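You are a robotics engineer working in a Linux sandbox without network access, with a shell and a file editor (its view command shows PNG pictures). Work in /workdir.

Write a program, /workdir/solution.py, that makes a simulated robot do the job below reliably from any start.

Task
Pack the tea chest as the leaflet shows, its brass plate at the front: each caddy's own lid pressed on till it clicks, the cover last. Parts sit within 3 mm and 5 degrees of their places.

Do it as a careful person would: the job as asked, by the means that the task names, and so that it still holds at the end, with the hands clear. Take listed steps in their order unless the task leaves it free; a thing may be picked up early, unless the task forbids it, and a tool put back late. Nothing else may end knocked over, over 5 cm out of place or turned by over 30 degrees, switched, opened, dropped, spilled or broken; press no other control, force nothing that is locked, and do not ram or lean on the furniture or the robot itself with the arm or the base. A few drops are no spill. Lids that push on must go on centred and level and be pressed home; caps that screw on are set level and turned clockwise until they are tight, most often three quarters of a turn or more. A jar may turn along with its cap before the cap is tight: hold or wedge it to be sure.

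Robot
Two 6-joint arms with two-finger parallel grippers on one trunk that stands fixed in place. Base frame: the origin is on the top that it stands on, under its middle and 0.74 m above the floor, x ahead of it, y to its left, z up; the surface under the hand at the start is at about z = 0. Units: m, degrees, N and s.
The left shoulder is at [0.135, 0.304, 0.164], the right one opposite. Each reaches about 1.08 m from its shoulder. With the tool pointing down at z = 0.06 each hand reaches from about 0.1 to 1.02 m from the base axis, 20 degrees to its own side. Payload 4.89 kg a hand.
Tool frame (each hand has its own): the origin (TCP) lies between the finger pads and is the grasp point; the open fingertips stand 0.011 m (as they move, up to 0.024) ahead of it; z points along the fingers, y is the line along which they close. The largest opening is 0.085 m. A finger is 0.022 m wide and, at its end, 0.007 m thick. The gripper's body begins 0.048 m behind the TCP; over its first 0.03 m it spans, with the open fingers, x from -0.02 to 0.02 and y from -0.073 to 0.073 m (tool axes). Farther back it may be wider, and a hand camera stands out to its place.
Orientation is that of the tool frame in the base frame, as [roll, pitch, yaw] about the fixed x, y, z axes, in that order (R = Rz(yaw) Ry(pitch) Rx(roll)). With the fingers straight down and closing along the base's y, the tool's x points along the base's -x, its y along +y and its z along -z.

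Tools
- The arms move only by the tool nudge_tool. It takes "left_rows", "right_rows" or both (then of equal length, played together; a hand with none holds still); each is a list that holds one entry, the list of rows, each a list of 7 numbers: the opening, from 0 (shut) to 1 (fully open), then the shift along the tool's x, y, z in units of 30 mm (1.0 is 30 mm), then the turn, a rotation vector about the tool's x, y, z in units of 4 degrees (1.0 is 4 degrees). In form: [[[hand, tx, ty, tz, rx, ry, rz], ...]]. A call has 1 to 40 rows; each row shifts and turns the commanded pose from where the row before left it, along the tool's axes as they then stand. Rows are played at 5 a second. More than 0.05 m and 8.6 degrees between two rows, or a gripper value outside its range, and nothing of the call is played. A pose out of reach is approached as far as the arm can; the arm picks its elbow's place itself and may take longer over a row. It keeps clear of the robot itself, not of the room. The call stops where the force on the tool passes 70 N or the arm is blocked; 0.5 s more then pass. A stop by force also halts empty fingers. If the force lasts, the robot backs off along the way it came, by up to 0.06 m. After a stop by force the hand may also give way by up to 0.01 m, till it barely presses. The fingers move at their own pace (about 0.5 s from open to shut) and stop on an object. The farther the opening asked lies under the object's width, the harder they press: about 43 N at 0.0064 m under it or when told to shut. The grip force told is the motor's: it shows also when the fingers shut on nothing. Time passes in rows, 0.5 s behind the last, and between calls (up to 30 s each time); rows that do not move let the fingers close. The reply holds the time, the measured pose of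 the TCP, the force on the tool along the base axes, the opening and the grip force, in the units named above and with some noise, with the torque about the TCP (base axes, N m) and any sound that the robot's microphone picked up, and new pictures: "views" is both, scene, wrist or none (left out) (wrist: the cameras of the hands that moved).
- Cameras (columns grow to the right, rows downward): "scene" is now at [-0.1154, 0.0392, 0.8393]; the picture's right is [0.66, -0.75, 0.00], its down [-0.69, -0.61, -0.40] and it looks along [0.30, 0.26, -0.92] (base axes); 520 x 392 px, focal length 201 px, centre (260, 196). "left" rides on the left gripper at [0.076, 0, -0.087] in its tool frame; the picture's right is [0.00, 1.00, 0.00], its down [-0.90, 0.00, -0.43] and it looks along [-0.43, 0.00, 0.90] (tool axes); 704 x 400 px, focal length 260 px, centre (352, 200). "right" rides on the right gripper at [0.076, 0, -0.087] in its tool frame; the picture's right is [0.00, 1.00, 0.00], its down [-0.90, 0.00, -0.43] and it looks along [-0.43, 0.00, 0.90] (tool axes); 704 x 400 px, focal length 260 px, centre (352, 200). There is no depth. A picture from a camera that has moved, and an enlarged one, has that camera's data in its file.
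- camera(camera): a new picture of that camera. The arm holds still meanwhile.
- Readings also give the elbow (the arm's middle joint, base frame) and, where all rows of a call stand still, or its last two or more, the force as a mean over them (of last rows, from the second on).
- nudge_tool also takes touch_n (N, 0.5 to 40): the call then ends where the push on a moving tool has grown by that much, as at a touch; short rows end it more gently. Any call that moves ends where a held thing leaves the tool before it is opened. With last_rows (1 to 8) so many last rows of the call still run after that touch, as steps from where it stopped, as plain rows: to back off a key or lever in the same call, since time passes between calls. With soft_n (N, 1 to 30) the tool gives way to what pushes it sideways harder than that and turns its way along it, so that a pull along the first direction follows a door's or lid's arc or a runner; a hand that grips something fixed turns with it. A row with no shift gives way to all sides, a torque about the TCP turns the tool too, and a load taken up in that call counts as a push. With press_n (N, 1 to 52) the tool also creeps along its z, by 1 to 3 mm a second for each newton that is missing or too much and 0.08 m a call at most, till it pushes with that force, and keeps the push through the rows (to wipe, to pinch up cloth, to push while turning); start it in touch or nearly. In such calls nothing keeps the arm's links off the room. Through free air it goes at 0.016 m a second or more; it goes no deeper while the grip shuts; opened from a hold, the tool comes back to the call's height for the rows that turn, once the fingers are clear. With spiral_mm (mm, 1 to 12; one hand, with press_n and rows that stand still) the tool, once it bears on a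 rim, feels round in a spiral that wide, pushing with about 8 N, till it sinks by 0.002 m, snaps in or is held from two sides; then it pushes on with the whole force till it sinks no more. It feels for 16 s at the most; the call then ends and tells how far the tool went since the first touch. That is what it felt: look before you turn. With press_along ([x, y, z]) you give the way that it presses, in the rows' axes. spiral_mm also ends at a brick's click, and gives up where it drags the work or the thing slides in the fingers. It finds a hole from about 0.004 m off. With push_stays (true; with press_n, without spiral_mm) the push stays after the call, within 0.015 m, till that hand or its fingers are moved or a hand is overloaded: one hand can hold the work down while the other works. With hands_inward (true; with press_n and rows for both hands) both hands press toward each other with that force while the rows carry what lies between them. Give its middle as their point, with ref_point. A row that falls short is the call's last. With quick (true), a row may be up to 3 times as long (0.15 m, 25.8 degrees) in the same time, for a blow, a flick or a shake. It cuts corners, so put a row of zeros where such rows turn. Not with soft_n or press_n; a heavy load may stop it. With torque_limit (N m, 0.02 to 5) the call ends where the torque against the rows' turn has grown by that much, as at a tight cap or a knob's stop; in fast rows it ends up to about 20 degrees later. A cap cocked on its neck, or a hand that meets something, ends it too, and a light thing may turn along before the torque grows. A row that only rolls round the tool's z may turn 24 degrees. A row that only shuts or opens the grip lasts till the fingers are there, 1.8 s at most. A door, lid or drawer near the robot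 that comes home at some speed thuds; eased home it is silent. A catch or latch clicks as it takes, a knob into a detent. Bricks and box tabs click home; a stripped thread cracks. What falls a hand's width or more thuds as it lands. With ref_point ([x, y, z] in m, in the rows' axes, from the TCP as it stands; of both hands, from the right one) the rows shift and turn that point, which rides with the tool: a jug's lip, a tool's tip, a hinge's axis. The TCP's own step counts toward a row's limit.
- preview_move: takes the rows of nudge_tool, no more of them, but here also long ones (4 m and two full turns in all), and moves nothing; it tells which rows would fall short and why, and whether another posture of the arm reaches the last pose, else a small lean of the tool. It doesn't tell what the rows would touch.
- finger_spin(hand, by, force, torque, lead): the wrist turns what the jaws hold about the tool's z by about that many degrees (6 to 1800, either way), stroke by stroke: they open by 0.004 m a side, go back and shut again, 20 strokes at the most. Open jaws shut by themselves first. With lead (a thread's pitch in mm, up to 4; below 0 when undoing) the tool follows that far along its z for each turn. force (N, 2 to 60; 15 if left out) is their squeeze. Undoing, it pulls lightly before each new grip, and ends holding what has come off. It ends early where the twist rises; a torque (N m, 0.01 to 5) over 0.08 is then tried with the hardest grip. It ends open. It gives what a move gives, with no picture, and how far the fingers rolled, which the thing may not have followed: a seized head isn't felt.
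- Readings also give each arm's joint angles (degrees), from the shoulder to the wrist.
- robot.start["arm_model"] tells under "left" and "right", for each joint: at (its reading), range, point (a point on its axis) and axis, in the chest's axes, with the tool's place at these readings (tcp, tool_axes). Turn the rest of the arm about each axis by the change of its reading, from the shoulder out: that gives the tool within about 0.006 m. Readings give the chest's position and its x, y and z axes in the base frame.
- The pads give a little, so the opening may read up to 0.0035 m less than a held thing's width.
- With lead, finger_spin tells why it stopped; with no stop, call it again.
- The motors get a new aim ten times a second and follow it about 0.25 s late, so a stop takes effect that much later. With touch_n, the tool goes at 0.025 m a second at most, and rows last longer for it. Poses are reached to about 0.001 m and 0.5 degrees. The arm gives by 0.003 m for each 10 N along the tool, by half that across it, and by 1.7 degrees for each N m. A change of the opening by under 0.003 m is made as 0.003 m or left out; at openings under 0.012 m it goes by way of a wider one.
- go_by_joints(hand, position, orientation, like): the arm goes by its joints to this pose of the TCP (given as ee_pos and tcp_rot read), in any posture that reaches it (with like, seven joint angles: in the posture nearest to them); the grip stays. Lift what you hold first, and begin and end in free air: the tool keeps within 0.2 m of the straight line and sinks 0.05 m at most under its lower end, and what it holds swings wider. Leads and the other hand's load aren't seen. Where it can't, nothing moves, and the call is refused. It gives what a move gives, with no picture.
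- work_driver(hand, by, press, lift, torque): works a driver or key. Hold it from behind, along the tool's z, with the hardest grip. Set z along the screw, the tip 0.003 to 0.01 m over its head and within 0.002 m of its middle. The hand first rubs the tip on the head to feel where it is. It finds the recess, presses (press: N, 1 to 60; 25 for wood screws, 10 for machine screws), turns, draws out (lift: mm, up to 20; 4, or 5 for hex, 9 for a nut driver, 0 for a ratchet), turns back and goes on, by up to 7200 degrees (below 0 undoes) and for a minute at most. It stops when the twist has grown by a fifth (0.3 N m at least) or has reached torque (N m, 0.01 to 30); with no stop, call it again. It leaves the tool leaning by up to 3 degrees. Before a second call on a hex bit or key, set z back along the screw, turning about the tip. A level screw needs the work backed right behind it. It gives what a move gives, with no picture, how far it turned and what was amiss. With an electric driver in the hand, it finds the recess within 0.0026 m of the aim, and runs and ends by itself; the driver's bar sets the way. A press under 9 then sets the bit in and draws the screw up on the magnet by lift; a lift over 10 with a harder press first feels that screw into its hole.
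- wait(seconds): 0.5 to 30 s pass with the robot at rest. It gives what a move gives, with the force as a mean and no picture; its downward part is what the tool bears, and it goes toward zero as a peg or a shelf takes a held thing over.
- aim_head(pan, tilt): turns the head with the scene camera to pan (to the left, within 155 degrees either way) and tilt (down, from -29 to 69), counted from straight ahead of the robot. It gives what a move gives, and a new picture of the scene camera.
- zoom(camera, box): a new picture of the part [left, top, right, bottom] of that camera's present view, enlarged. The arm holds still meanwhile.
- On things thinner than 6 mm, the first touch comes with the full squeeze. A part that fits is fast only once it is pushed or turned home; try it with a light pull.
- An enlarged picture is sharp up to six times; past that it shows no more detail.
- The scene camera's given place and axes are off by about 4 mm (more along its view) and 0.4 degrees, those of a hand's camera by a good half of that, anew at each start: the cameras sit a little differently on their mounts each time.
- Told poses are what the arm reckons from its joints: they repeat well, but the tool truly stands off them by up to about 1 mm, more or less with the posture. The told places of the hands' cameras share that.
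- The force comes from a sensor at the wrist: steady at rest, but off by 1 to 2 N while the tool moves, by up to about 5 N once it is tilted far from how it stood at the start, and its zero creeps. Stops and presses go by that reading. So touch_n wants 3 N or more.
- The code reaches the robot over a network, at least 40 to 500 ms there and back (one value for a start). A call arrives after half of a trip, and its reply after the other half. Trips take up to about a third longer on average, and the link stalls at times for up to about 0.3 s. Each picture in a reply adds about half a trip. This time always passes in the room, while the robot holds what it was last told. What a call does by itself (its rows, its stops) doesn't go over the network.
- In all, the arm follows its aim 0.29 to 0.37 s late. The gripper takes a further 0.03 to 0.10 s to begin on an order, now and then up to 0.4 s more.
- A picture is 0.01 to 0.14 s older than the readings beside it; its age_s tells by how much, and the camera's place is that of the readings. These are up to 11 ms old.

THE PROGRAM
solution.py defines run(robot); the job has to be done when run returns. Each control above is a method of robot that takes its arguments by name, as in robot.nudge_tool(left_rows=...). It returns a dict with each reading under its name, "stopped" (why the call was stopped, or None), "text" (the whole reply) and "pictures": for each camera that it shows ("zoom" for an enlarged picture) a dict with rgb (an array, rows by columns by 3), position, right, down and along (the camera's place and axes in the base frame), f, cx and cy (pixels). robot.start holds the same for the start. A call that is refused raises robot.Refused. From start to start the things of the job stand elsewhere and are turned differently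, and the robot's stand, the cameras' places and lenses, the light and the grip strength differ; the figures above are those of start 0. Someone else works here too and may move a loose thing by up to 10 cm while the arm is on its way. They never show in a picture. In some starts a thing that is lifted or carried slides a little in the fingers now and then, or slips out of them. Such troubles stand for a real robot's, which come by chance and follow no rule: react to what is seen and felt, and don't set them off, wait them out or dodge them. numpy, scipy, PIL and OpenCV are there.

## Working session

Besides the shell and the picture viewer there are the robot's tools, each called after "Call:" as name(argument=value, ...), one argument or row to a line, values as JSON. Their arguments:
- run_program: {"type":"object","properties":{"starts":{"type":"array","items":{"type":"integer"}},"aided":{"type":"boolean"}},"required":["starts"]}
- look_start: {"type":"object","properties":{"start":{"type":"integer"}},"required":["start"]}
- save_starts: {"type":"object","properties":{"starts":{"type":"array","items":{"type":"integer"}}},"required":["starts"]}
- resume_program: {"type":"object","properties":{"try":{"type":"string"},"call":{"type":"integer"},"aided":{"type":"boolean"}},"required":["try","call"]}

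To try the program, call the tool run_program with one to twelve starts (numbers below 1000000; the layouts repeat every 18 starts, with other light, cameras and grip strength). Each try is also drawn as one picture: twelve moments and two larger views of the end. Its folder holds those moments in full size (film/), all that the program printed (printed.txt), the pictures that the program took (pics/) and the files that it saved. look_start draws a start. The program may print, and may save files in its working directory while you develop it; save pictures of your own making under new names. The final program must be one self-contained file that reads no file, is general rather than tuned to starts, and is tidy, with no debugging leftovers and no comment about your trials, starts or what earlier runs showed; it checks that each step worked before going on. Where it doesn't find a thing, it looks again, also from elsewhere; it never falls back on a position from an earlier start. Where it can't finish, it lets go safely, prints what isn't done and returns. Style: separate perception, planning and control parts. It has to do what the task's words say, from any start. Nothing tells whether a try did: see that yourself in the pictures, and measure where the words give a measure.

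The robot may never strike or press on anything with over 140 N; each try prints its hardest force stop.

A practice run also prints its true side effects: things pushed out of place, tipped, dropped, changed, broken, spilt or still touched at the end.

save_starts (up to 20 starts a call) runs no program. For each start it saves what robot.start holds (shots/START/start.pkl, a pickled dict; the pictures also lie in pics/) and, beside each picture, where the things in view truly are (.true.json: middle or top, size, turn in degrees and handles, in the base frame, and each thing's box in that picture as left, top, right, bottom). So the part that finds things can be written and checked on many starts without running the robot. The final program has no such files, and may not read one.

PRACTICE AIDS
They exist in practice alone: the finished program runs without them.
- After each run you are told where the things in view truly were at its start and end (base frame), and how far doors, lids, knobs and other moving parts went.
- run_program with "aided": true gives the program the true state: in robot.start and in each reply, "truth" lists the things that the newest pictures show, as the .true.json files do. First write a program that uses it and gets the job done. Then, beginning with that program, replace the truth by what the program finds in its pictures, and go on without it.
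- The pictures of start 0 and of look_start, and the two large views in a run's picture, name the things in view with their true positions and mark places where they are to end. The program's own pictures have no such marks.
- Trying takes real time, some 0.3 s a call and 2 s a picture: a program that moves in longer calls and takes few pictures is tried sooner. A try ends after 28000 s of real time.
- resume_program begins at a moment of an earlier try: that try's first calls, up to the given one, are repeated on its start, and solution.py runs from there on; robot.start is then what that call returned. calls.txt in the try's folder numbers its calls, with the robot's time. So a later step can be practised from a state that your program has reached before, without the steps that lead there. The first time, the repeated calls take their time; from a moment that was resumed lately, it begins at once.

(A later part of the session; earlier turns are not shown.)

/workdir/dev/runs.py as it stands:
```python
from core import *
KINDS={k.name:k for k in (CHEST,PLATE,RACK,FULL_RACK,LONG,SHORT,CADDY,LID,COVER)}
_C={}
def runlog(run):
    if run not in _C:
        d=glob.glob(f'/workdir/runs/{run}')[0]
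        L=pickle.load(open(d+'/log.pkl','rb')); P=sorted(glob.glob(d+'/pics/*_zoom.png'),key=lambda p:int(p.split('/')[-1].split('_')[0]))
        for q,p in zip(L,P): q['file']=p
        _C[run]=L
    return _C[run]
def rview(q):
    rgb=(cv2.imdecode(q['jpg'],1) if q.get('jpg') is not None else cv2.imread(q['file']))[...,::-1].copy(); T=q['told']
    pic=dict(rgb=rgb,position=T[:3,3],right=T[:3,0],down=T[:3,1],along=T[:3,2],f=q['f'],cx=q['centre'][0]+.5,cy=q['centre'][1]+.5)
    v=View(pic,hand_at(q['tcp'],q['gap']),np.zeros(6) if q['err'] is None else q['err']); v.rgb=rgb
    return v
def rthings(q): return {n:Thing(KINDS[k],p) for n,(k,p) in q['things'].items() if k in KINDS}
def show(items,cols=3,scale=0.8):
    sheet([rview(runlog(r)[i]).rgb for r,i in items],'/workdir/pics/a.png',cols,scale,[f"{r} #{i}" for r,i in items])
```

Call:
run_program(
  starts=[1038,1039,1040,1041,1042,1043,1044,1045,1046,1047,1048,1049],
)

```text
start 1038: the program ran to its end; ended at 835 s after 646 calls; force stops 0; side effects: none; picture: runs/065_start1038/film.png
truly, at the start (base frame, m): long divider middle [0.337, 0.27, 0.026], turned -90.0 degrees; short divider middle [0.297, 0.27, 0.026], turned -90.0 degrees; short divider middle [0.257, 0.27, 0.026], turned -90.0 degrees; green tea caddy middle [0.328, -0.194, 0.03], turned -91.0 degrees; red tea caddy middle [0.151, -0.239, 0.03], turned -124.0 degrees; yellow tea caddy middle [0.342, -0.121, 0.03], turned -92.0 degrees; blue tea caddy middle [0.182, -0.013, 0.03], turned -124.0 degrees; white tea caddy middle [0.31, -0.308, 0.03], turned -109.0 degrees; black tea caddy middle [0.243, -0.124, 0.03], turned -126.0 degrees; chest cover middle [0.435, 0.262, 0.037], turned -95.0 degrees; green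 caddy lid middle [0.431, -0.322, 0.008], turned 70.0 degrees; red caddy lid middle [0.409, -0.13, 0.008], turned -90.0 degrees; yellow caddy lid middle [0.482, -0.055, 0.008], turned -119.0 degrees; blue caddy lid middle [0.469, -0.214, 0.008], turned -73.0 degrees; white caddy lid middle [0.484, -0.134, 0.008], turned -89.0 degrees; black caddy lid middle [0.457, 0.056, 0.008], turned -127.0 degrees
truly, at the end (base frame, m): long divider middle [0.338, 0.035, 0.03], turned 90.0 degrees; short divider middle [0.337, 0.064, 0.03], turned -180.0 degrees; short divider middle [0.338, 0.006, 0.03], turned 0.0 degrees; green tea caddy middle [0.367, 0.094, 0.038], turned -90.0 degrees; red tea caddy middle [0.367, 0.036, 0.038], turned -90.0 degrees; yellow tea caddy middle [0.367, -0.023, 0.038], turned -90.0 degrees; blue tea caddy middle [0.309, 0.093, 0.038], turned -90.0 degrees; white tea caddy middle [0.31, 0.036, 0.038], turned -89.0 degrees; black tea caddy middle [0.31, -0.023, 0.038], turned -90.0 degrees; chest cover middle [0.338, 0.035, 0.071], turned -90.0 degrees; green caddy lid middle [0.367, 0.094, 0.066], turned 25.0 degrees; red caddy lid middle [0.367, 0.036, 0.066], turned -136.0 degrees; yellow caddy lid middle [0.367, -0.023, 0.066], turned 151.0 degrees; blue caddy lid middle [0.309, 0.093, 0.066], turned -117.0 degrees; white caddy lid middle [0.31, 0.036, 0.066], turned -134.0 degrees; black caddy lid middle [0.31, -0.023, 0.066], turned -171.0 degrees
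The tea chest is packed.
16 done real 787 cpu 35 sim 835 calls 646 pics 87

start 1039: the program ran to its end; ended at 1832 s after 1213 calls; force stops 0; side effects: none; picture: runs/065_start1039/film.png
truly, at the start (base frame, m): long divider middle [0.287, 0.67, 0.026], turned -90.0 degrees; green tea caddy middle [0.297, 0.205, 0.03], turned -85.0 degrees; red tea caddy middle [0.129, 0.237, 0.03], turned -77.0 degrees; yellow tea caddy middle [0.298, 0.293, 0.03], turned -80.0 degrees; blue tea caddy middle [0.207, 0.266, 0.03], turned -92.0 degrees; white tea caddy middle [0.214, 0.084, 0.03], turned -101.0 degrees; black tea caddy middle [0.21, 0.181, 0.03], turned -80.0 degrees; chest cover middle [0.407, 0.68, 0.037], turned -90.0 degrees; green caddy lid middle [0.362, 0.125, 0.008], turned -96.0 degrees; red caddy lid middle [0.372, 0.283, 0.008], turned -83.0 degrees; yellow caddy lid middle [0.417, 0.356, 0.008], turned -82.0 degrees; blue caddy lid middle [0.429, 0.175, 0.008], turned -92.0 degrees; white caddy lid middle [0.442, 0.279, 0.008], turned -91.0 degrees; black caddy lid middle [0.404, 0.476, 0.008], turned -86.0 degrees; leaflet middle [0.588, 0.435, 0.133], turned -90.0 degrees; tea chest middle [0.287, 0.435, 0.021], turned -90.0 degrees
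truly, at the end (base frame, m): long divider middle [0.289, 0.435, 0.03], turned -90.0 degrees; short divider middle [0.29, 0.405, 0.03], turned 180.0 degrees; short divider middle [0.289, 0.463, 0.03], turned 180.0 degrees; green tea caddy middle [0.319, 0.492, 0.038], turned -90.0 degrees; red tea caddy middle [0.319, 0.435, 0.038], turned -90.0 degrees; yellow tea caddy middle [0.319, 0.377, 0.038], turned -91.0 degrees; blue tea caddy middle [0.26, 0.493, 0.038], turned -89.0 degrees; black tea caddy middle [0.261, 0.378, 0.038], turned -90.0 degrees; chest cover middle [0.29, 0.434, 0.071], turned -90.0 degrees; green caddy lid middle [0.319, 0.492, 0.066], turned -141.0 degrees; red caddy lid middle [0.319, 0.435, 0.066], turned -128.0 degrees; yellow caddy lid middle [0.319, 0.377, 0.066], turned -126.0 degrees; blue caddy lid middle [0.26, 0.493, 0.066], turned -137.0 degrees; white caddy lid middle [0.261, 0.434, 0.066], turned -136.0 degrees; black caddy lid middle [0.261, 0.378, 0.066], turned -130.0 degrees; tea chest middle [0.289, 0.434, 0.021], turned -90.0 degrees
first short divider: the left arm stopped: stopped in row 8 (left hand): the held thing left the tool; the commanded pose is now the measured one
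first short divider: the left arm stopped: stopped in row 1 (left hand): the held thing left the tool; the commanded pose is now the measured one
yellow caddy: the right arm stopped: stopped in row 2 (right hand): the held thing left the tool; the commanded pose is now the measured one
yellow caddy: the right arm stopped: stopped in row 2 (right hand): the held thing left the tool; the commanded pose is now the measured one
cover: the left arm stopped: stopped in row 1 (left hand): the held thing left the tool; the commanded pose is now the measured one
The tea chest is packed.
16 done real 1734 cpu 278 sim 1832 calls 1213 pics 163

start 1040: the program ran to its end; ended at 1138 s after 720 calls; force stops 0; side effects: none; picture: runs/065_start1040/film.png
truly, at the start (base frame, m): long divider middle [0.337, 0.27, 0.026], turned -90.0 degrees; short divider middle [0.297, 0.27, 0.026], turned -90.0 degrees; short divider middle [0.257, 0.27, 0.026], turned -90.0 degrees; green tea caddy middle [0.332, -0.2, 0.03], turned -92.0 degrees; red tea caddy middle [0.26, -0.316, 0.03], turned -71.0 degrees; yellow tea caddy middle [0.218, -0.007, 0.03], turned -71.0 degrees; blue tea caddy middle [0.212, -0.099, 0.03], turned -93.0 degrees; white tea caddy middle [0.343, -0.295, 0.03], turned -85.0 degrees; black tea caddy middle [0.207, -0.216, 0.03], turned -78.0 degrees; chest cover middle [0.447, 0.267, 0.037], turned -78.0 degrees; green caddy lid middle [0.505, -0.203, 0.008], turned -88.0 degrees; red caddy lid middle [0.341, -0.127, 0.008], turned -92.0 degrees; yellow caddy lid middle [0.492, -0.042, 0.008], turned -81.0 degrees; blue caddy lid middle [0.413, -0.11, 0.008], turned -68.0 degrees; white caddy lid middle [0.422, -0.206, 0.008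], turned -88.0 degrees; black caddy lid middle [0.49, 0.033, 0.008], turned -67.0 degrees
truly, at the end (base frame, m): long divider middle [0.339, 0.037, 0.03], turned 90.0 degrees; short divider middle [0.339, 0.066, 0.03], turned -180.0 degrees; short divider middle [0.339, 0.008, 0.03], turned 0.0 degrees; green tea caddy middle [0.367, 0.095, 0.038], turned -90.0 degrees; red tea caddy middle [0.368, 0.037, 0.038], turned -91.0 degrees; yellow tea caddy middle [0.368, -0.019, 0.038], turned -90.0 degrees; blue tea caddy middle [0.309, 0.096, 0.038], turned -90.0 degrees; white tea caddy middle [0.31, 0.038, 0.038], turned -89.0 degrees; chest cover middle [0.338, 0.038, 0.071], turned -90.0 degrees; green caddy lid middle [0.367, 0.095, 0.066], turned -133.0 degrees; red caddy lid middle [0.368, 0.037, 0.066], turned -138.0 degrees; yellow caddy lid middle [0.368, -0.019, 0.066], turned -171.0 degrees; blue caddy lid middle [0.309, 0.096, 0.066], turned -68.0 degrees; white caddy lid middle [0.31, 0.038, 0.066], turned -133.0 degrees; black caddy lid middle [0.31, -0.02, 0.066], turned -112.0 degrees; tea chest middle [0.338, 0.037, 0.021], turned -90.0 degrees
blue lid: the fingers did not close on it
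The tea chest is packed.
16 done real 1030 cpu 52 sim 1137 calls 720 pics 101

start 1041: the program ran to its end; ended at 1181 s after 730 calls; force stops 0; side effects: none; picture: runs/065_start1041/film.png
truly, at the start (base frame, m): long divider middle [0.337, 0.27, 0.026], turned -90.0 degrees; short divider middle [0.297, 0.27, 0.026], turned -90.0 degrees; short divider middle [0.257, 0.27, 0.026], turned -90.0 degrees; green tea caddy middle [0.347, -0.2, 0.03], turned -93.0 degrees; red tea caddy middle [0.25, -0.319, 0.03], turned 167.0 degrees; yellow tea caddy middle [0.336, -0.11, 0.03], turned -78.0 degrees; blue tea caddy middle [0.225, -0.125, 0.03], turned -56.0 degrees; white tea caddy middle [0.34, -0.282, 0.03], turned 57.0 degrees; black tea caddy middle [0.147, -0.066, 0.03], turned -96.0 degrees; chest cover middle [0.433, 0.262, 0.037], turned -86.0 degrees; green caddy lid middle [0.454, -0.277, 0.008], turned -83.0 degrees; red caddy lid middle [0.406, -0.117, 0.008], turned -91.0 degrees; yellow caddy lid middle [0.498, -0.046, 0.008], turned -102.0 degrees; blue caddy lid middle [0.426, -0.191, 0.008], turned -99.0 degrees; white caddy lid middle [0.502, -0.162, 0.008], turned -90.0 degrees; black caddy lid middle [0.493, 0.087, 0.008], turned -82.0 degrees
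truly, at the end (base frame, m): long divider middle [0.336, 0.034, 0.03], turned -90.0 degrees; short divider middle [0.335, 0.063, 0.03], turned 180.0 degrees; short divider middle [0.335, 0.005, 0.03], turned 180.0 degrees; green tea caddy middle [0.365, 0.092, 0.038], turned -90.0 degrees; red tea caddy middle [0.365, 0.035, 0.038], turned -89.0 degrees; yellow tea caddy middle [0.365, -0.022, 0.038], turned -90.0 degrees; blue tea caddy middle [0.307, 0.093, 0.038], turned -91.0 degrees; white tea caddy middle [0.307, 0.034, 0.038], turned -90.0 degrees; chest cover middle [0.336, 0.035, 0.071], turned -90.0 degrees; green caddy lid middle [0.365, 0.092, 0.066], turned -127.0 degrees; red caddy lid middle [0.365, 0.035, 0.066], turned -91.0 degrees; yellow caddy lid middle [0.365, -0.022, 0.066], turned -58.0 degrees; blue caddy lid middle [0.307, 0.093, 0.066], turned -54.0 degrees; white caddy lid middle [0.307, 0.034, 0.066], turned -135.0 degrees; black caddy lid middle [0.306, -0.023, 0.066], turned -127.0 degrees; tea chest middle [0.335, 0.034, 0.021], turned -90.0 degrees
The tea chest is packed.
16 done real 1075 cpu 38 sim 1181 calls 730 pics 100

start 1042: the program ran to its end; ended at 1160 s after 747 calls; force stops 0; side effects: none; picture: runs/065_start1042/film.png
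truly, at the start (base frame, m): long divider middle [0.287, 0.22, 0.026], turned -90.0 degrees; short divider middle [0.247, 0.22, 0.026], turned -90.0 degrees; short divider middle [0.207, 0.22, 0.026], turned -90.0 degrees; green tea caddy middle [0.299, -0.256, 0.03], turned -84.0 degrees; red tea caddy middle [0.094, -0.239, 0.03], turned 127.0 degrees; yellow tea caddy middle [0.291, -0.187, 0.03], turned -94.0 degrees; blue tea caddy middle [0.128, -0.082, 0.03], turned -79.0 degrees; white tea caddy middle [0.254, -0.344, 0.03], turned -85.0 degrees; black tea caddy middle [0.18, -0.153, 0.03], turned -97.0 degrees; chest cover middle [0.376, 0.217, 0.037], turned -92.0 degrees; green caddy lid middle [0.444, -0.28, 0.008], turned -104.0 degrees; red caddy lid middle [0.38, -0.17, 0.008], turned -94.0 degrees; yellow caddy lid middle [0.45, -0.096, 0.008], turned -93.0 degrees; blue caddy lid middle [0.367, -0.25, 0.008], turned -90.0 degrees; white caddy lid middle [0.448, -0.177, 0.008], turned -85.0 degrees; black caddy lid middle [0.424, -0.028, 0.008], turned -82.0 degrees
truly, at the end (base frame, m): long divider middle [0.289, -0.015, 0.03], turned -90.0 degrees; short divider middle [0.289, 0.014, 0.03], turned 0.0 degrees; short divider middle [0.289, -0.044, 0.03], turned 0.0 degrees; green tea caddy middle [0.319, 0.042, 0.038], turned -90.0 degrees; red tea caddy middle [0.318, -0.017, 0.038], turned -91.0 degrees; yellow tea caddy middle [0.319, -0.074, 0.038], turned -90.0 degrees; blue tea caddy middle [0.26, 0.043, 0.038], turned -92.0 degrees; white tea caddy middle [0.26, -0.016, 0.038], turned -90.0 degrees; chest cover middle [0.289, -0.015, 0.071], turned -90.0 degrees; green caddy lid middle [0.319, 0.042, 0.066], turned -149.0 degrees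; red caddy lid middle [0.318, -0.017, 0.066], turned -49.0 degrees; yellow caddy lid middle [0.319, -0.074, 0.066], turned -3.0 degrees; blue caddy lid middle [0.26, 0.043, 0.066], turned -56.0 degrees; white caddy lid middle [0.26, -0.016, 0.066], turned -37.0 degrees; black caddy lid middle [0.26, -0.074, 0.066], turned -37.0 degrees; tea chest middle [0.289, -0.015, 0.021], turned -90.0 degrees
first short divider: the left arm stopped: stopped in row 2 (left hand): the held thing left the tool; the commanded pose is now the measured one
The tea chest is packed.
16 done real 1078 cpu 64 sim 1160 calls 747 pics 105

start 1043: the program ran to its end; ended at 906 s after 675 calls; force stops 0; side effects: none; picture: runs/065_start1043/film.png
truly, at the start (base frame, m): long divider middle [0.287, 0.22, 0.026], turned -90.0 degrees; short divider middle [0.247, 0.22, 0.026], turned -90.0 degrees; short divider middle [0.207, 0.22, 0.026], turned -90.0 degrees; green tea caddy middle [0.301, -0.261, 0.03], turned 4.0 degrees; red tea caddy middle [0.205, -0.319, 0.03], turned -90.0 degrees; yellow tea caddy middle [0.292, -0.153, 0.03], turned -100.0 degrees; blue tea caddy middle [0.119, -0.056, 0.03], turned -94.0 degrees; white tea caddy middle [0.275, -0.372, 0.03], turned -77.0 degrees; black tea caddy middle [0.137, -0.152, 0.03], turned -97.0 degrees; chest cover middle [0.409, 0.239, 0.037], turned -94.0 degrees; green caddy lid middle [0.4, -0.36, 0.008], turned -94.0 degrees; red caddy lid middle [0.367, -0.175, 0.008], turned -90.0 degrees; yellow caddy lid middle [0.405, -0.103, 0.008], turned -113.0 degrees; blue caddy lid middle [0.411, -0.263, 0.008], turned -95.0 degrees; white caddy lid middle [0.445, -0.19, 0.008], turned -99.0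 degrees; black caddy lid middle [0.458, 0.013, 0.008], turned -91.0 degrees
truly, at the end (base frame, m): long divider middle [0.286, -0.016, 0.03], turned -90.0 degrees; short divider middle [0.286, 0.013, 0.03], turned 180.0 degrees; short divider middle [0.285, -0.045, 0.03], turned 180.0 degrees; green tea caddy middle [0.315, 0.042, 0.038], turned -91.0 degrees; red tea caddy middle [0.315, -0.016, 0.038], turned -91.0 degrees; yellow tea caddy middle [0.315, -0.074, 0.038], turned -91.0 degrees; blue tea caddy middle [0.257, 0.041, 0.038], turned -90.0 degrees; white tea caddy middle [0.258, -0.016, 0.038], turned -91.0 degrees; chest cover middle [0.286, -0.016, 0.071], turned -90.0 degrees; green caddy lid middle [0.315, 0.042, 0.066], turned -50.0 degrees; red caddy lid middle [0.315, -0.016, 0.066], turned -45.0 degrees; yellow caddy lid middle [0.315, -0.074, 0.066], turned -65.0 degrees; blue caddy lid middle [0.257, 0.041, 0.066], turned -50.0 degrees; white caddy lid middle [0.258, -0.016, 0.066], turned -58.0 degrees; black caddy lid middle [0.257, -0.074, 0.066], turned -46.0 degrees; tea chest middle [0.286, -0.016, 0.021], turned -90.0 degrees
The tea chest is packed.
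16 done real 838 cpu 37 sim 906 calls 675 pics 92

start 1044: the program ran to its end; ended at 1190 s after 728 calls; force stops 0; side effects: none; picture: runs/065_start1044/film.png
truly, at the start (base frame, m): long divider middle [0.237, 0.62, 0.026], turned -90.0 degrees; green tea caddy middle [0.223, 0.137, 0.03], turned -2.0 degrees; red tea caddy middle [0.061, 0.156, 0.03], turned 16.0 degrees; yellow tea caddy middle [0.242, 0.204, 0.03], turned -90.0 degrees; blue tea caddy middle [0.101, 0.233, 0.03], turned -81.0 degrees; white tea caddy middle [0.183, 0.057, 0.03], turned -105.0 degrees; black tea caddy middle [0.135, 0.147, 0.03], turned -99.0 degrees; chest cover middle [0.339, 0.668, 0.037], turned -96.0 degrees; green caddy lid middle [0.288, 0.023, 0.008], turned -91.0 degrees; red caddy lid middle [0.31, 0.221, 0.008], turned -100.0 degrees; yellow caddy lid middle [0.374, 0.298, 0.008], turned -9.0 degrees; blue caddy lid middle [0.38, 0.133, 0.008], turned -95.0 degrees; white caddy lid middle [0.392, 0.22, 0.008], turned -87.0 degrees; black caddy lid middle [0.374, 0.388, 0.008], turned -83.0 degrees; leaflet middle [0.537, 0.42, 0.133], turned -90.0 degrees; leaflet middle [0.543, -0.065, 0.133], turned -90.0 degrees
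truly, at the end (base frame, m): long divider middle [0.238, 0.385, 0.03], turned 90.0 degrees; short divider middle [0.239, 0.414, 0.03], turned 180.0 degrees; short divider middle [0.239, 0.356, 0.03], turned 180.0 degrees; green tea caddy middle [0.267, 0.444, 0.038], turned -90.0 degrees; red tea caddy middle [0.268, 0.386, 0.038], turned -92.0 degrees; yellow tea caddy middle [0.267, 0.328, 0.038], turned -90.0 degrees; blue tea caddy middle [0.21, 0.444, 0.038], turned -90.0 degrees; white tea caddy middle [0.209, 0.385, 0.038], turned -90.0 degrees; chest cover middle [0.238, 0.385, 0.071], turned -90.0 degrees; green caddy lid middle [0.267, 0.444, 0.066], turned -136.0 degrees; red caddy lid middle [0.268, 0.386, 0.066], turned -145.0 degrees; yellow caddy lid middle [0.267, 0.328, 0.066], turned -54.0 degrees; blue caddy lid middle [0.21, 0.444, 0.066], turned 40.0 degrees; white caddy lid middle [0.209, 0.385, 0.066], turned 49.0 degrees; black caddy lid middle [0.21, 0.328, 0.066], turned -37.0 degrees; tea chest middle [0.238, 0.385, 0.021], turned -90.0 degrees
blue lid: the right arm stopped: stopped in row 6 (left hand): the arm was blocked (arm near the other arm); the commanded pose is now the measured one
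The tea chest is packed.
16 done real 1025 cpu 36 sim 1190 calls 728 pics 93

start 1045: the program ran to its end; ended at 1108 s after 743 calls; force stops 0; side effects: none; picture: runs/065_start1045/film.png
truly, at the start (base frame, m): long divider middle [0.287, 0.62, 0.026], turned -90.0 degrees; short divider middle [0.247, 0.62, 0.026], turned -90.0 degrees; short divider middle [0.207, 0.62, 0.026], turned -90.0 degrees; green tea caddy middle [0.289, 0.148, 0.03], turned -81.0 degrees; red tea caddy middle [0.122, 0.161, 0.03], turned -88.0 degrees; yellow tea caddy middle [0.291, 0.241, 0.03], turned -83.0 degrees; blue tea caddy middle [0.162, 0.347, 0.03], turned -84.0 degrees; white tea caddy middle [0.202, 0.036, 0.03], turned -119.0 degrees; black tea caddy middle [0.197, 0.146, 0.03], turned -78.0 degrees; chest cover middle [0.414, 0.61, 0.037], turned -95.0 degrees; green caddy lid middle [0.299, 0.019, 0.008], turned -52.0 degrees; red caddy lid middle [0.375, 0.225, 0.008], turned -101.0 degrees; yellow caddy lid middle [0.433, 0.304, 0.008], turned -103.0 degrees; blue caddy lid middle [0.393, 0.149, 0.008], turned -95.0 degrees; white caddy lid middle [0.457, 0.225, 0.008], turned -81.0 degrees; black caddy lid middle [0.434, 0.453, 0.008], turned -110.0 degrees
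truly, at the end (base frame, m): long divider middle [0.289, 0.385, 0.03], turned -90.0 degrees; short divider middle [0.29, 0.414, 0.03], turned -180.0 degrees; short divider middle [0.289, 0.356, 0.03], turned 180.0 degrees; green tea caddy middle [0.318, 0.443, 0.038], turned -90.0 degrees; red tea caddy middle [0.319, 0.385, 0.038], turned -90.0 degrees; yellow tea caddy middle [0.319, 0.327, 0.038], turned -90.0 degrees; blue tea caddy middle [0.262, 0.442, 0.038], turned -90.0 degrees; white tea caddy middle [0.26, 0.385, 0.038], turned -90.0 degrees; black tea caddy middle [0.26, 0.327, 0.038], turned -90.0 degrees; chest cover middle [0.289, 0.385, 0.071], turned -90.0 degrees; green caddy lid middle [0.318, 0.443, 0.066], turned -7.0 degrees; red caddy lid middle [0.319, 0.385, 0.066], turned -56.0 degrees; yellow caddy lid middle [0.319, 0.327, 0.066], turned -57.0 degrees; blue caddy lid middle [0.262, 0.442, 0.066], turned -141.0 degrees; white caddy lid middle [0.26, 0.385, 0.066], turned -36.0 degrees; black caddy lid middle [0.26, 0.327, 0.066], turned 157.0 degrees
white caddy: the white caddy was not where it had been
cover: the left arm stopped: stopped in row 2 (left hand): the held thing left the tool; the commanded pose is now the measured one
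The tea chest is packed.
16 done real 1026 cpu 92 sim 1108 calls 743 pics 109

start 1046: the program ran to its end; ended at 1098 s after 798 calls; force stops 0; side effects: none; picture: runs/065_start1046/film.png
truly, at the start (base frame, m): long divider middle [0.287, 0.62, 0.026], turned -90.0 degrees; short divider middle [0.247, 0.62, 0.026], turned -90.0 degrees; short divider middle [0.207, 0.62, 0.026], turned -90.0 degrees; green tea caddy middle [0.294, 0.144, 0.03], turned -80.0 degrees; red tea caddy middle [0.108, 0.195, 0.03], turned -62.0 degrees; yellow tea caddy middle [0.293, 0.239, 0.03], turned -93.0 degrees; blue tea caddy middle [0.209, 0.233, 0.03], turned -73.0 degrees; white tea caddy middle [0.227, 0.048, 0.03], turned -38.0 degrees; black tea caddy middle [0.214, 0.139, 0.03], turned -77.0 degrees; chest cover middle [0.384, 0.649, 0.037], turned -83.0 degrees; green caddy lid middle [0.333, 0.067, 0.008], turned -80.0 degrees; red caddy lid middle [0.36, 0.233, 0.008], turned -85.0 degrees; yellow caddy lid middle [0.429, 0.311, 0.008], turned -87.0 degrees; blue caddy lid middle [0.397, 0.147, 0.008], turned -80.0 degrees; white caddy lid middle [0.445, 0.223, 0.008], turned -72.0 degrees; black caddy lid middle [0.408, 0.477, 0.008], turned -116.0 degrees
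truly, at the end (base frame, m): long divider middle [0.289, 0.386, 0.03], turned -90.0 degrees; short divider middle [0.29, 0.415, 0.03], turned 180.0 degrees; short divider middle [0.29, 0.357, 0.03], turned 179.0 degrees; green tea caddy middle [0.319, 0.445, 0.038], turned -90.0 degrees; red tea caddy middle [0.319, 0.387, 0.038], turned -91.0 degrees; yellow tea caddy middle [0.319, 0.329, 0.038], turned -90.0 degrees; blue tea caddy middle [0.261, 0.445, 0.038], turned -91.0 degrees; white tea caddy middle [0.26, 0.387, 0.038], turned -92.0 degrees; black tea caddy middle [0.26, 0.329, 0.038], turned -91.0 degrees; chest cover middle [0.29, 0.387, 0.071], turned -90.0 degrees; green caddy lid middle [0.319, 0.445, 0.066], turned -35.0 degrees; red caddy lid middle [0.319, 0.387, 0.066], turned -85.0 degrees; yellow caddy lid middle [0.319, 0.329, 0.066], turned -43.0 degrees; blue caddy lid middle [0.261, 0.445, 0.066], turned -36.0 degrees; white caddy lid middle [0.26, 0.387, 0.066], turned -27.0 degrees; black caddy lid middle [0.26, 0.329, 0.066], turned -162.0 degrees
red lid: the fingers did not close on it
The tea chest is packed.
16 done real 1031 cpu 68 sim 1098 calls 798 pics 109

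start 1047: the program ran to its end; ended at 1240 s after 771 calls; force stops 0; side effects: none; picture: runs/065_start1047/film.png
truly, at the start (base frame, m): long divider middle [0.287, 0.22, 0.026], turned -90.0 degrees; short divider middle [0.247, 0.22, 0.026], turned -90.0 degrees; short divider middle [0.207, 0.22, 0.026], turned -90.0 degrees; green tea caddy middle [0.292, -0.246, 0.03], turned -93.0 degrees; red tea caddy middle [0.114, -0.221, 0.03], turned -59.0 degrees; yellow tea caddy middle [0.293, -0.151, 0.03], turned -89.0 degrees; blue tea caddy middle [0.148, -0.084, 0.03], turned -125.0 degrees; white tea caddy middle [0.192, -0.337, 0.03], turned -92.0 degrees; black tea caddy middle [0.206, -0.162, 0.03], turned -106.0 degrees; chest cover middle [0.394, 0.247, 0.037], turned -82.0 degrees; green caddy lid middle [0.356, -0.374, 0.008], turned -74.0 degrees; red caddy lid middle [0.364, -0.178, 0.008], turned -91.0 degrees; yellow caddy lid middle [0.43, -0.1, 0.008], turned -98.0 degrees; blue caddy lid middle [0.366, -0.298, 0.008], turned -72.0 degrees; white caddy lid middle [0.442, -0.217, 0.008], turned -91.0 degrees; black caddy lid middle [0.403, 0.06, 0.008], turned -62.0 degrees
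truly, at the end (base frame, m): long divider middle [0.286, -0.015, 0.03], turned 90.0 degrees; short divider middle [0.286, 0.013, 0.03], turned 0.0 degrees; short divider middle [0.286, -0.045, 0.03], turned 180.0 degrees; green tea caddy middle [0.316, 0.042, 0.038], turned -91.0 degrees; red tea caddy middle [0.315, -0.017, 0.038], turned -91.0 degrees; yellow tea caddy middle [0.315, -0.074, 0.038], turned -91.0 degrees; blue tea caddy middle [0.258, 0.042, 0.038], turned -89.0 degrees; white tea caddy middle [0.296, -0.138, 0.024], turned -87.0 degrees; black tea caddy middle [0.198, -0.296, 0.03], turned -120.0 degrees; chest cover middle [0.394, 0.247, 0.037], turned -82.0 degrees; green caddy lid middle [0.356, -0.374, 0.008], turned -74.0 degrees; red caddy lid middle [0.289, -0.297, 0.008], turned -91.0 degrees; yellow caddy lid middle [0.158, 0.024, 0.008], turned -99.0 degrees; blue caddy lid middle [0.366, -0.298, 0.008], turned -72.0 degrees; white caddy lid middle [0.442, -0.217, 0.008], turned -91.0 degrees; black caddy lid middle [0.403, 0.06, 0.008], turned -62.0 degrees
green caddy: the green caddy was not where it had been
white caddy: the left arm stopped: stopped in row 2 (left hand): the held thing left the tool; the commanded pose is now the measured one
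white caddy: the left arm stopped: stopped in row 11 (left hand): the held thing left the tool; the commanded pose is now the measured one
white caddy: no arm can carry it
white caddy: no arm can carry it
white caddy: no arm can carry it
white caddy: no arm can carry it
white caddy: no arm can carry it
white caddy: no arm can carry it
white caddy: no arm can carry it
white caddy: no arm can carry it
Not done: white caddy, black caddy, green lid, red lid, yellow lid, blue lid, white lid, black lid, cover
7 done real 1303 cpu 350 sim 1240 calls 771 pics 153

start 1048: the program ran to its end; ended at 1379 s after 918 calls; force stops 0; side effects: none; picture: runs/065_start1048/film.png
truly, at the start (base frame, m): long divider middle [0.287, 0.22, 0.026], turned -90.0 degrees; short divider middle [0.247, 0.22, 0.026], turned -90.0 degrees; short divider middle [0.207, 0.22, 0.026], turned -90.0 degrees; green tea caddy middle [0.285, -0.24, 0.03], turned -86.0 degrees; yellow tea caddy middle [0.285, -0.168, 0.03], turned -99.0 degrees; blue tea caddy middle [0.135, -0.069, 0.03], turned -78.0 degrees; white tea caddy middle [0.273, -0.34, 0.03], turned -104.0 degrees; black tea caddy middle [0.2, -0.18, 0.03], turned -121.0 degrees; chest cover middle [0.4, 0.222, 0.037], turned -92.0 degrees; green caddy lid middle [0.456, -0.308, 0.008], turned -89.0 degrees; red caddy lid middle [0.366, -0.166, 0.008], turned -91.0 degrees; yellow caddy lid middle [0.436, -0.112, 0.008], turned -81.0 degrees; blue caddy lid middle [0.373, -0.271, 0.008], turned -87.0 degrees; white caddy lid middle [0.435, -0.183, 0.008], turned -99.0 degrees; black caddy lid middle [0.413, -0.015, 0.008], turned -71.0 degrees; leaflet middle [0.593, -0.465, 0.133], turned -90.0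 degrees
truly, at the end (base frame, m): long divider middle [0.289, -0.014, 0.03], turned -90.0 degrees; short divider middle [0.29, 0.015, 0.03], turned 1.0 degrees; short divider middle [0.29, -0.043, 0.03], turned 0.0 degrees; green tea caddy middle [0.318, 0.043, 0.038], turned -90.0 degrees; red tea caddy middle [0.319, -0.014, 0.038], turned -90.0 degrees; yellow tea caddy middle [0.319, -0.073, 0.038], turned -90.0 degrees; blue tea caddy middle [0.261, 0.043, 0.038], turned -89.0 degrees; white tea caddy middle [0.261, -0.015, 0.038], turned -89.0 degrees; chest cover middle [0.289, -0.014, 0.071], turned -90.0 degrees; green caddy lid middle [0.318, 0.043, 0.066], turned -123.0 degrees; red caddy lid middle [0.319, -0.014, 0.066], turned -91.0 degrees; yellow caddy lid middle [0.319, -0.073, 0.066], turned -171.0 degrees; blue caddy lid middle [0.261, 0.043, 0.066], turned -131.0 degrees; white caddy lid middle [0.261, -0.015, 0.066], turned -144.0 degrees; black caddy lid middle [0.261, -0.073, 0.066], turned -116.0 degrees; tea chest middle [0.289, -0.014, 0.021], turned -90.0 degrees
red caddy: the left arm stopped: stopped in row 2 (left hand): the held thing left the tool; the commanded pose is now the measured one
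red caddy: the left arm stopped: stopped in row 2 (left hand): the held thing left the tool; the commanded pose is now the measured one
The tea chest is packed.
16 done real 1302 cpu 123 sim 1379 calls 918 pics 115

start 1049: the program ran to its end; ended at 1215 s after 746 calls; force stops 0; side effects: none; picture: runs/065_start1049/film.png
truly, at the start (base frame, m): long divider middle [0.287, 0.22, 0.026], turned -90.0 degrees; short divider middle [0.247, 0.22, 0.026], turned -90.0 degrees; short divider middle [0.207, 0.22, 0.026], turned -90.0 degrees; green tea caddy middle [0.298, -0.258, 0.03], turned -83.0 degrees; red tea caddy middle [0.119, -0.219, 0.03], turned -73.0 degrees; yellow tea caddy middle [0.282, -0.177, 0.03], turned -89.0 degrees; blue tea caddy middle [0.118, -0.109, 0.03], turned -86.0 degrees; white tea caddy middle [0.293, -0.344, 0.03], turned -92.0 degrees; black tea caddy middle [0.196, -0.16, 0.03], turned -68.0 degrees; chest cover middle [0.383, 0.329, 0.037], turned 93.0 degrees; green caddy lid middle [0.367, -0.345, 0.008], turned -83.0 degrees; red caddy lid middle [0.383, -0.182, 0.008], turned -92.0 degrees; yellow caddy lid middle [0.443, -0.1, 0.008], turned 172.0 degrees; blue caddy lid middle [0.4, -0.269, 0.008], turned -98.0 degrees; white caddy lid middle [0.447, -0.18, 0.008], turned -90.0 degrees; black caddy lid middle [0.44, -0.007, 0.008], turned -105.0 degrees
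truly, at the end (base frame, m): long divider middle [0.286, -0.016, 0.03], turned -90.0 degrees; short divider middle [0.286, -0.045, 0.03], turned 179.0 degrees; short divider middle [0.287, 0.013, 0.03], turned 179.0 degrees; green tea caddy middle [0.316, 0.042, 0.038], turned -90.0 degrees; red tea caddy middle [0.316, -0.017, 0.038], turned -92.0 degrees; yellow tea caddy middle [0.316, -0.075, 0.038], turned -90.0 degrees; blue tea caddy middle [0.259, 0.041, 0.038], turned -91.0 degrees; white tea caddy middle [0.259, -0.017, 0.038], turned -90.0 degrees; black tea caddy middle [0.258, -0.075, 0.038], turned -91.0 degrees; chest cover middle [0.287, -0.016, 0.071], turned 90.0 degrees; green caddy lid middle [0.316, 0.042, 0.066], turned -39.0 degrees; red caddy lid middle [0.316, -0.017, 0.066], turned -48.0 degrees; yellow caddy lid middle [0.316, -0.075, 0.066], turned 125.0 degrees; blue caddy lid middle [0.259, 0.041, 0.066], turned -55.0 degrees; white caddy lid middle [0.259, -0.017, 0.066], turned -46.0 degrees; black caddy lid middle [0.258, -0.075, 0.066], turned -60.0 degrees
first short divider: the left arm stopped: stopped in row 2 (left hand): the held thing left the tool; the commanded pose is now the measured one
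second short divider: the left arm stopped: stopped in row 2 (left hand): the held thing left the tool; the commanded pose is now the measured one
The tea chest is packed.
16 done real 1173 cpu 123 sim 1215 calls 746 pics 109
```

```bash
cd /workdir; grep -n "install white caddy" runs/065_start1047/log.txt | head -3; awk '/install white caddy/{f=1} f' runs/065_start1047/log.txt | grep -v "picture#\|      at \|  fit#\|preview" | cut -c1-170 | head -70
```

```text
347:[361 500s] install white caddy
367:[375 519s] install white caddy
430:[498 694s] install white caddy
[361 500s] install white caddy
[361 500s] examine white caddy
[366 506s] read_label  white caddy
[366 506s]   label True 
[366 506s] plan white caddy chest  
[367 506s]   -> left pick (194.0,-335.7,73.8 y-46.0 t0.0) drop (259.1,-14.8,81.5 y-45.3 t0.0) w 0.043 open 0.059  righting 0 chest
[367 506s] grasp white caddy
[373 516s]   gap 0.0428
[373 516s] bring_over
[374 517s]    stopped stopped in row 2 (left hand): the held thing left the tool; the commanded pose is now the measured one heard None gap 0.0 0.0852
[374 517s] SETBACK bring_over the left arm stopped: stopped in row 2 (left hand): the held thing left the tool; the commanded pose is now the measured one
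[374 517s] SETBACK install the left arm stopped: stopped in row 2 (left hand): the held thing left the tool; the commanded pose is now the measured one
[374 517s] mislay white caddy
[375 519s] install white caddy
[375 519s] locate white caddy   
[384 528s]   ANYHOW caddy 0.2 round [ 194. -336.   30.] s0.90 at [ 231.3 -289.1   23.6] tilt 89 
[393 548s]   ANYHOW caddy 0.05 round [ 231. -289.   24.] s0.82 at [ 230.7 -289.    24.5] tilt 90 
[393 548s] plan_to_table white caddy
[396 560s] plan white caddy   
[396 560s] plan_relay white caddy  
[445 603s]   -> left pick (224.5,-296.8,34.3 y51.5 t0.0) drop (322.6,13.7,210.1 y-100.7 t45.0) w 0.048 open 0.064  righting 0 None
[445 603s]   -> right pick (318.7,-18.1,228.1 y-0.0 t45.0) drop (214.6,-312.2,55.4 y30.0 t15.0) w 0.048 open 0.064  righting 0 None
[445 603s] grasp white caddy
[451 616s]   gap 0.0476
[451 616s] hand_over
[464 646s] bring_over
[468 650s] set_down  
[475 661s]   => set_down 1.3
[475 661s] examine white caddy
[484 677s] read_label  white caddy
[484 677s]   label False 
[487 680s] read_label  white caddy
[487 680s]   label True 
[487 680s] plan white caddy chest  
[488 680s]   -> left pick (211.3,-315.7,73.8 y-69.7 t0.0) drop (259.1,-14.8,81.5 y44.7 t0.0) w 0.043 open 0.059  righting 0 chest
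[488 680s] grasp white caddy
[494 689s]   gap 0.0428
[494 689s] bring_over
[497 693s]    stopped stopped in row 11 (left hand): the held thing left the tool; the commanded pose is now the measured one heard None gap 0.0 0.0556
[497 693s] SETBACK bring_over the left arm stopped: stopped in row 11 (left hand): the held thing left the tool; the commanded pose is now the measured one
[497 693s] SETBACK install the left arm stopped: stopped in row 11 (left hand): the held thing left the tool; the commanded pose is now the measured one
[497 693s] mislay white caddy
[498 694s] install white caddy
[498 694s] locate white caddy   
[507 703s]   ANYHOW caddy 0.2 round [ 259. -100.   30.] s0.85 at [ 297.4 -136.5   24. ] tilt 90 
[516 726s]   ANYHOW caddy 0.05 round [ 297. -137.   24.] s0.85 at [ 297.4 -136.3   24. ] tilt 90 
[516 726s] examine black caddy
[519 738s] read_label  black caddy
[519 738s]   label True 
[519 738s] plan_to_table black caddy
[522 741s] plan black caddy   
[523 741s]   -> left pick (204.4,-161.7,66.2 y14.4 t0.0) drop (200.0,-294.9,66.2 y-0.0 t0.0) w 0.048 open 0.064  righting 0 None
[523 741s] grasp black caddy
[529 751s]   gap 0.0476
[529 751s] bring_over
[533 754s] set_down  
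[541 764s]   => set_down 0.3
[541 764s] mislay white caddy
[541 764s] locate white caddy   
[550 774s]   ANYHOW caddy 0.2 round [ 297. -136.   24.] s0.79 at [ 297.3 -136.5   24. ] tilt 90 
[559 795s]   ANYHOW caddy 0.05 round [ 297. -137.   24.] s0.83 at [ 297.3 -136.4   24.2] tilt 90 
[559 795s] examine red lid
[562 809s] plan_to_table red lid
[565 812s] plan red lid   
[566 812s]   -> left pick (366.2,-177.0,23.7 y-0.0 t0.0) drop (290.0,-294.9,23.7 y-0.0 t0.0) w 0.048 open 0.064  righting 0 None
[566 812s] grasp red lid
[572 822s]   gap 0.048
[572 822s] bring_over
[576 825s] set_down  
[583 834s]   => set_down 0.0
```

```bash
cd /workdir/dev; python3 -c "
from runs import *
L=runlog('065_start1047'); I=[i for i,q in enumerate(L) if 'anyhow' in q]; print(I,len(L))
show([('065_start1047',i) for i in (I[-2]-2,I[-2]-1,I[-2],I[-1]-2,I[-1]-1,I[-1])],3,0.55)"
```

```text
[40, 43, 64, 67, 77, 80, 87, 90, 97, 100, 107, 110, 113, 116, 119, 122, 125, 128, 131, 134, 137, 140, 143, 146, 149, 152] 153
```

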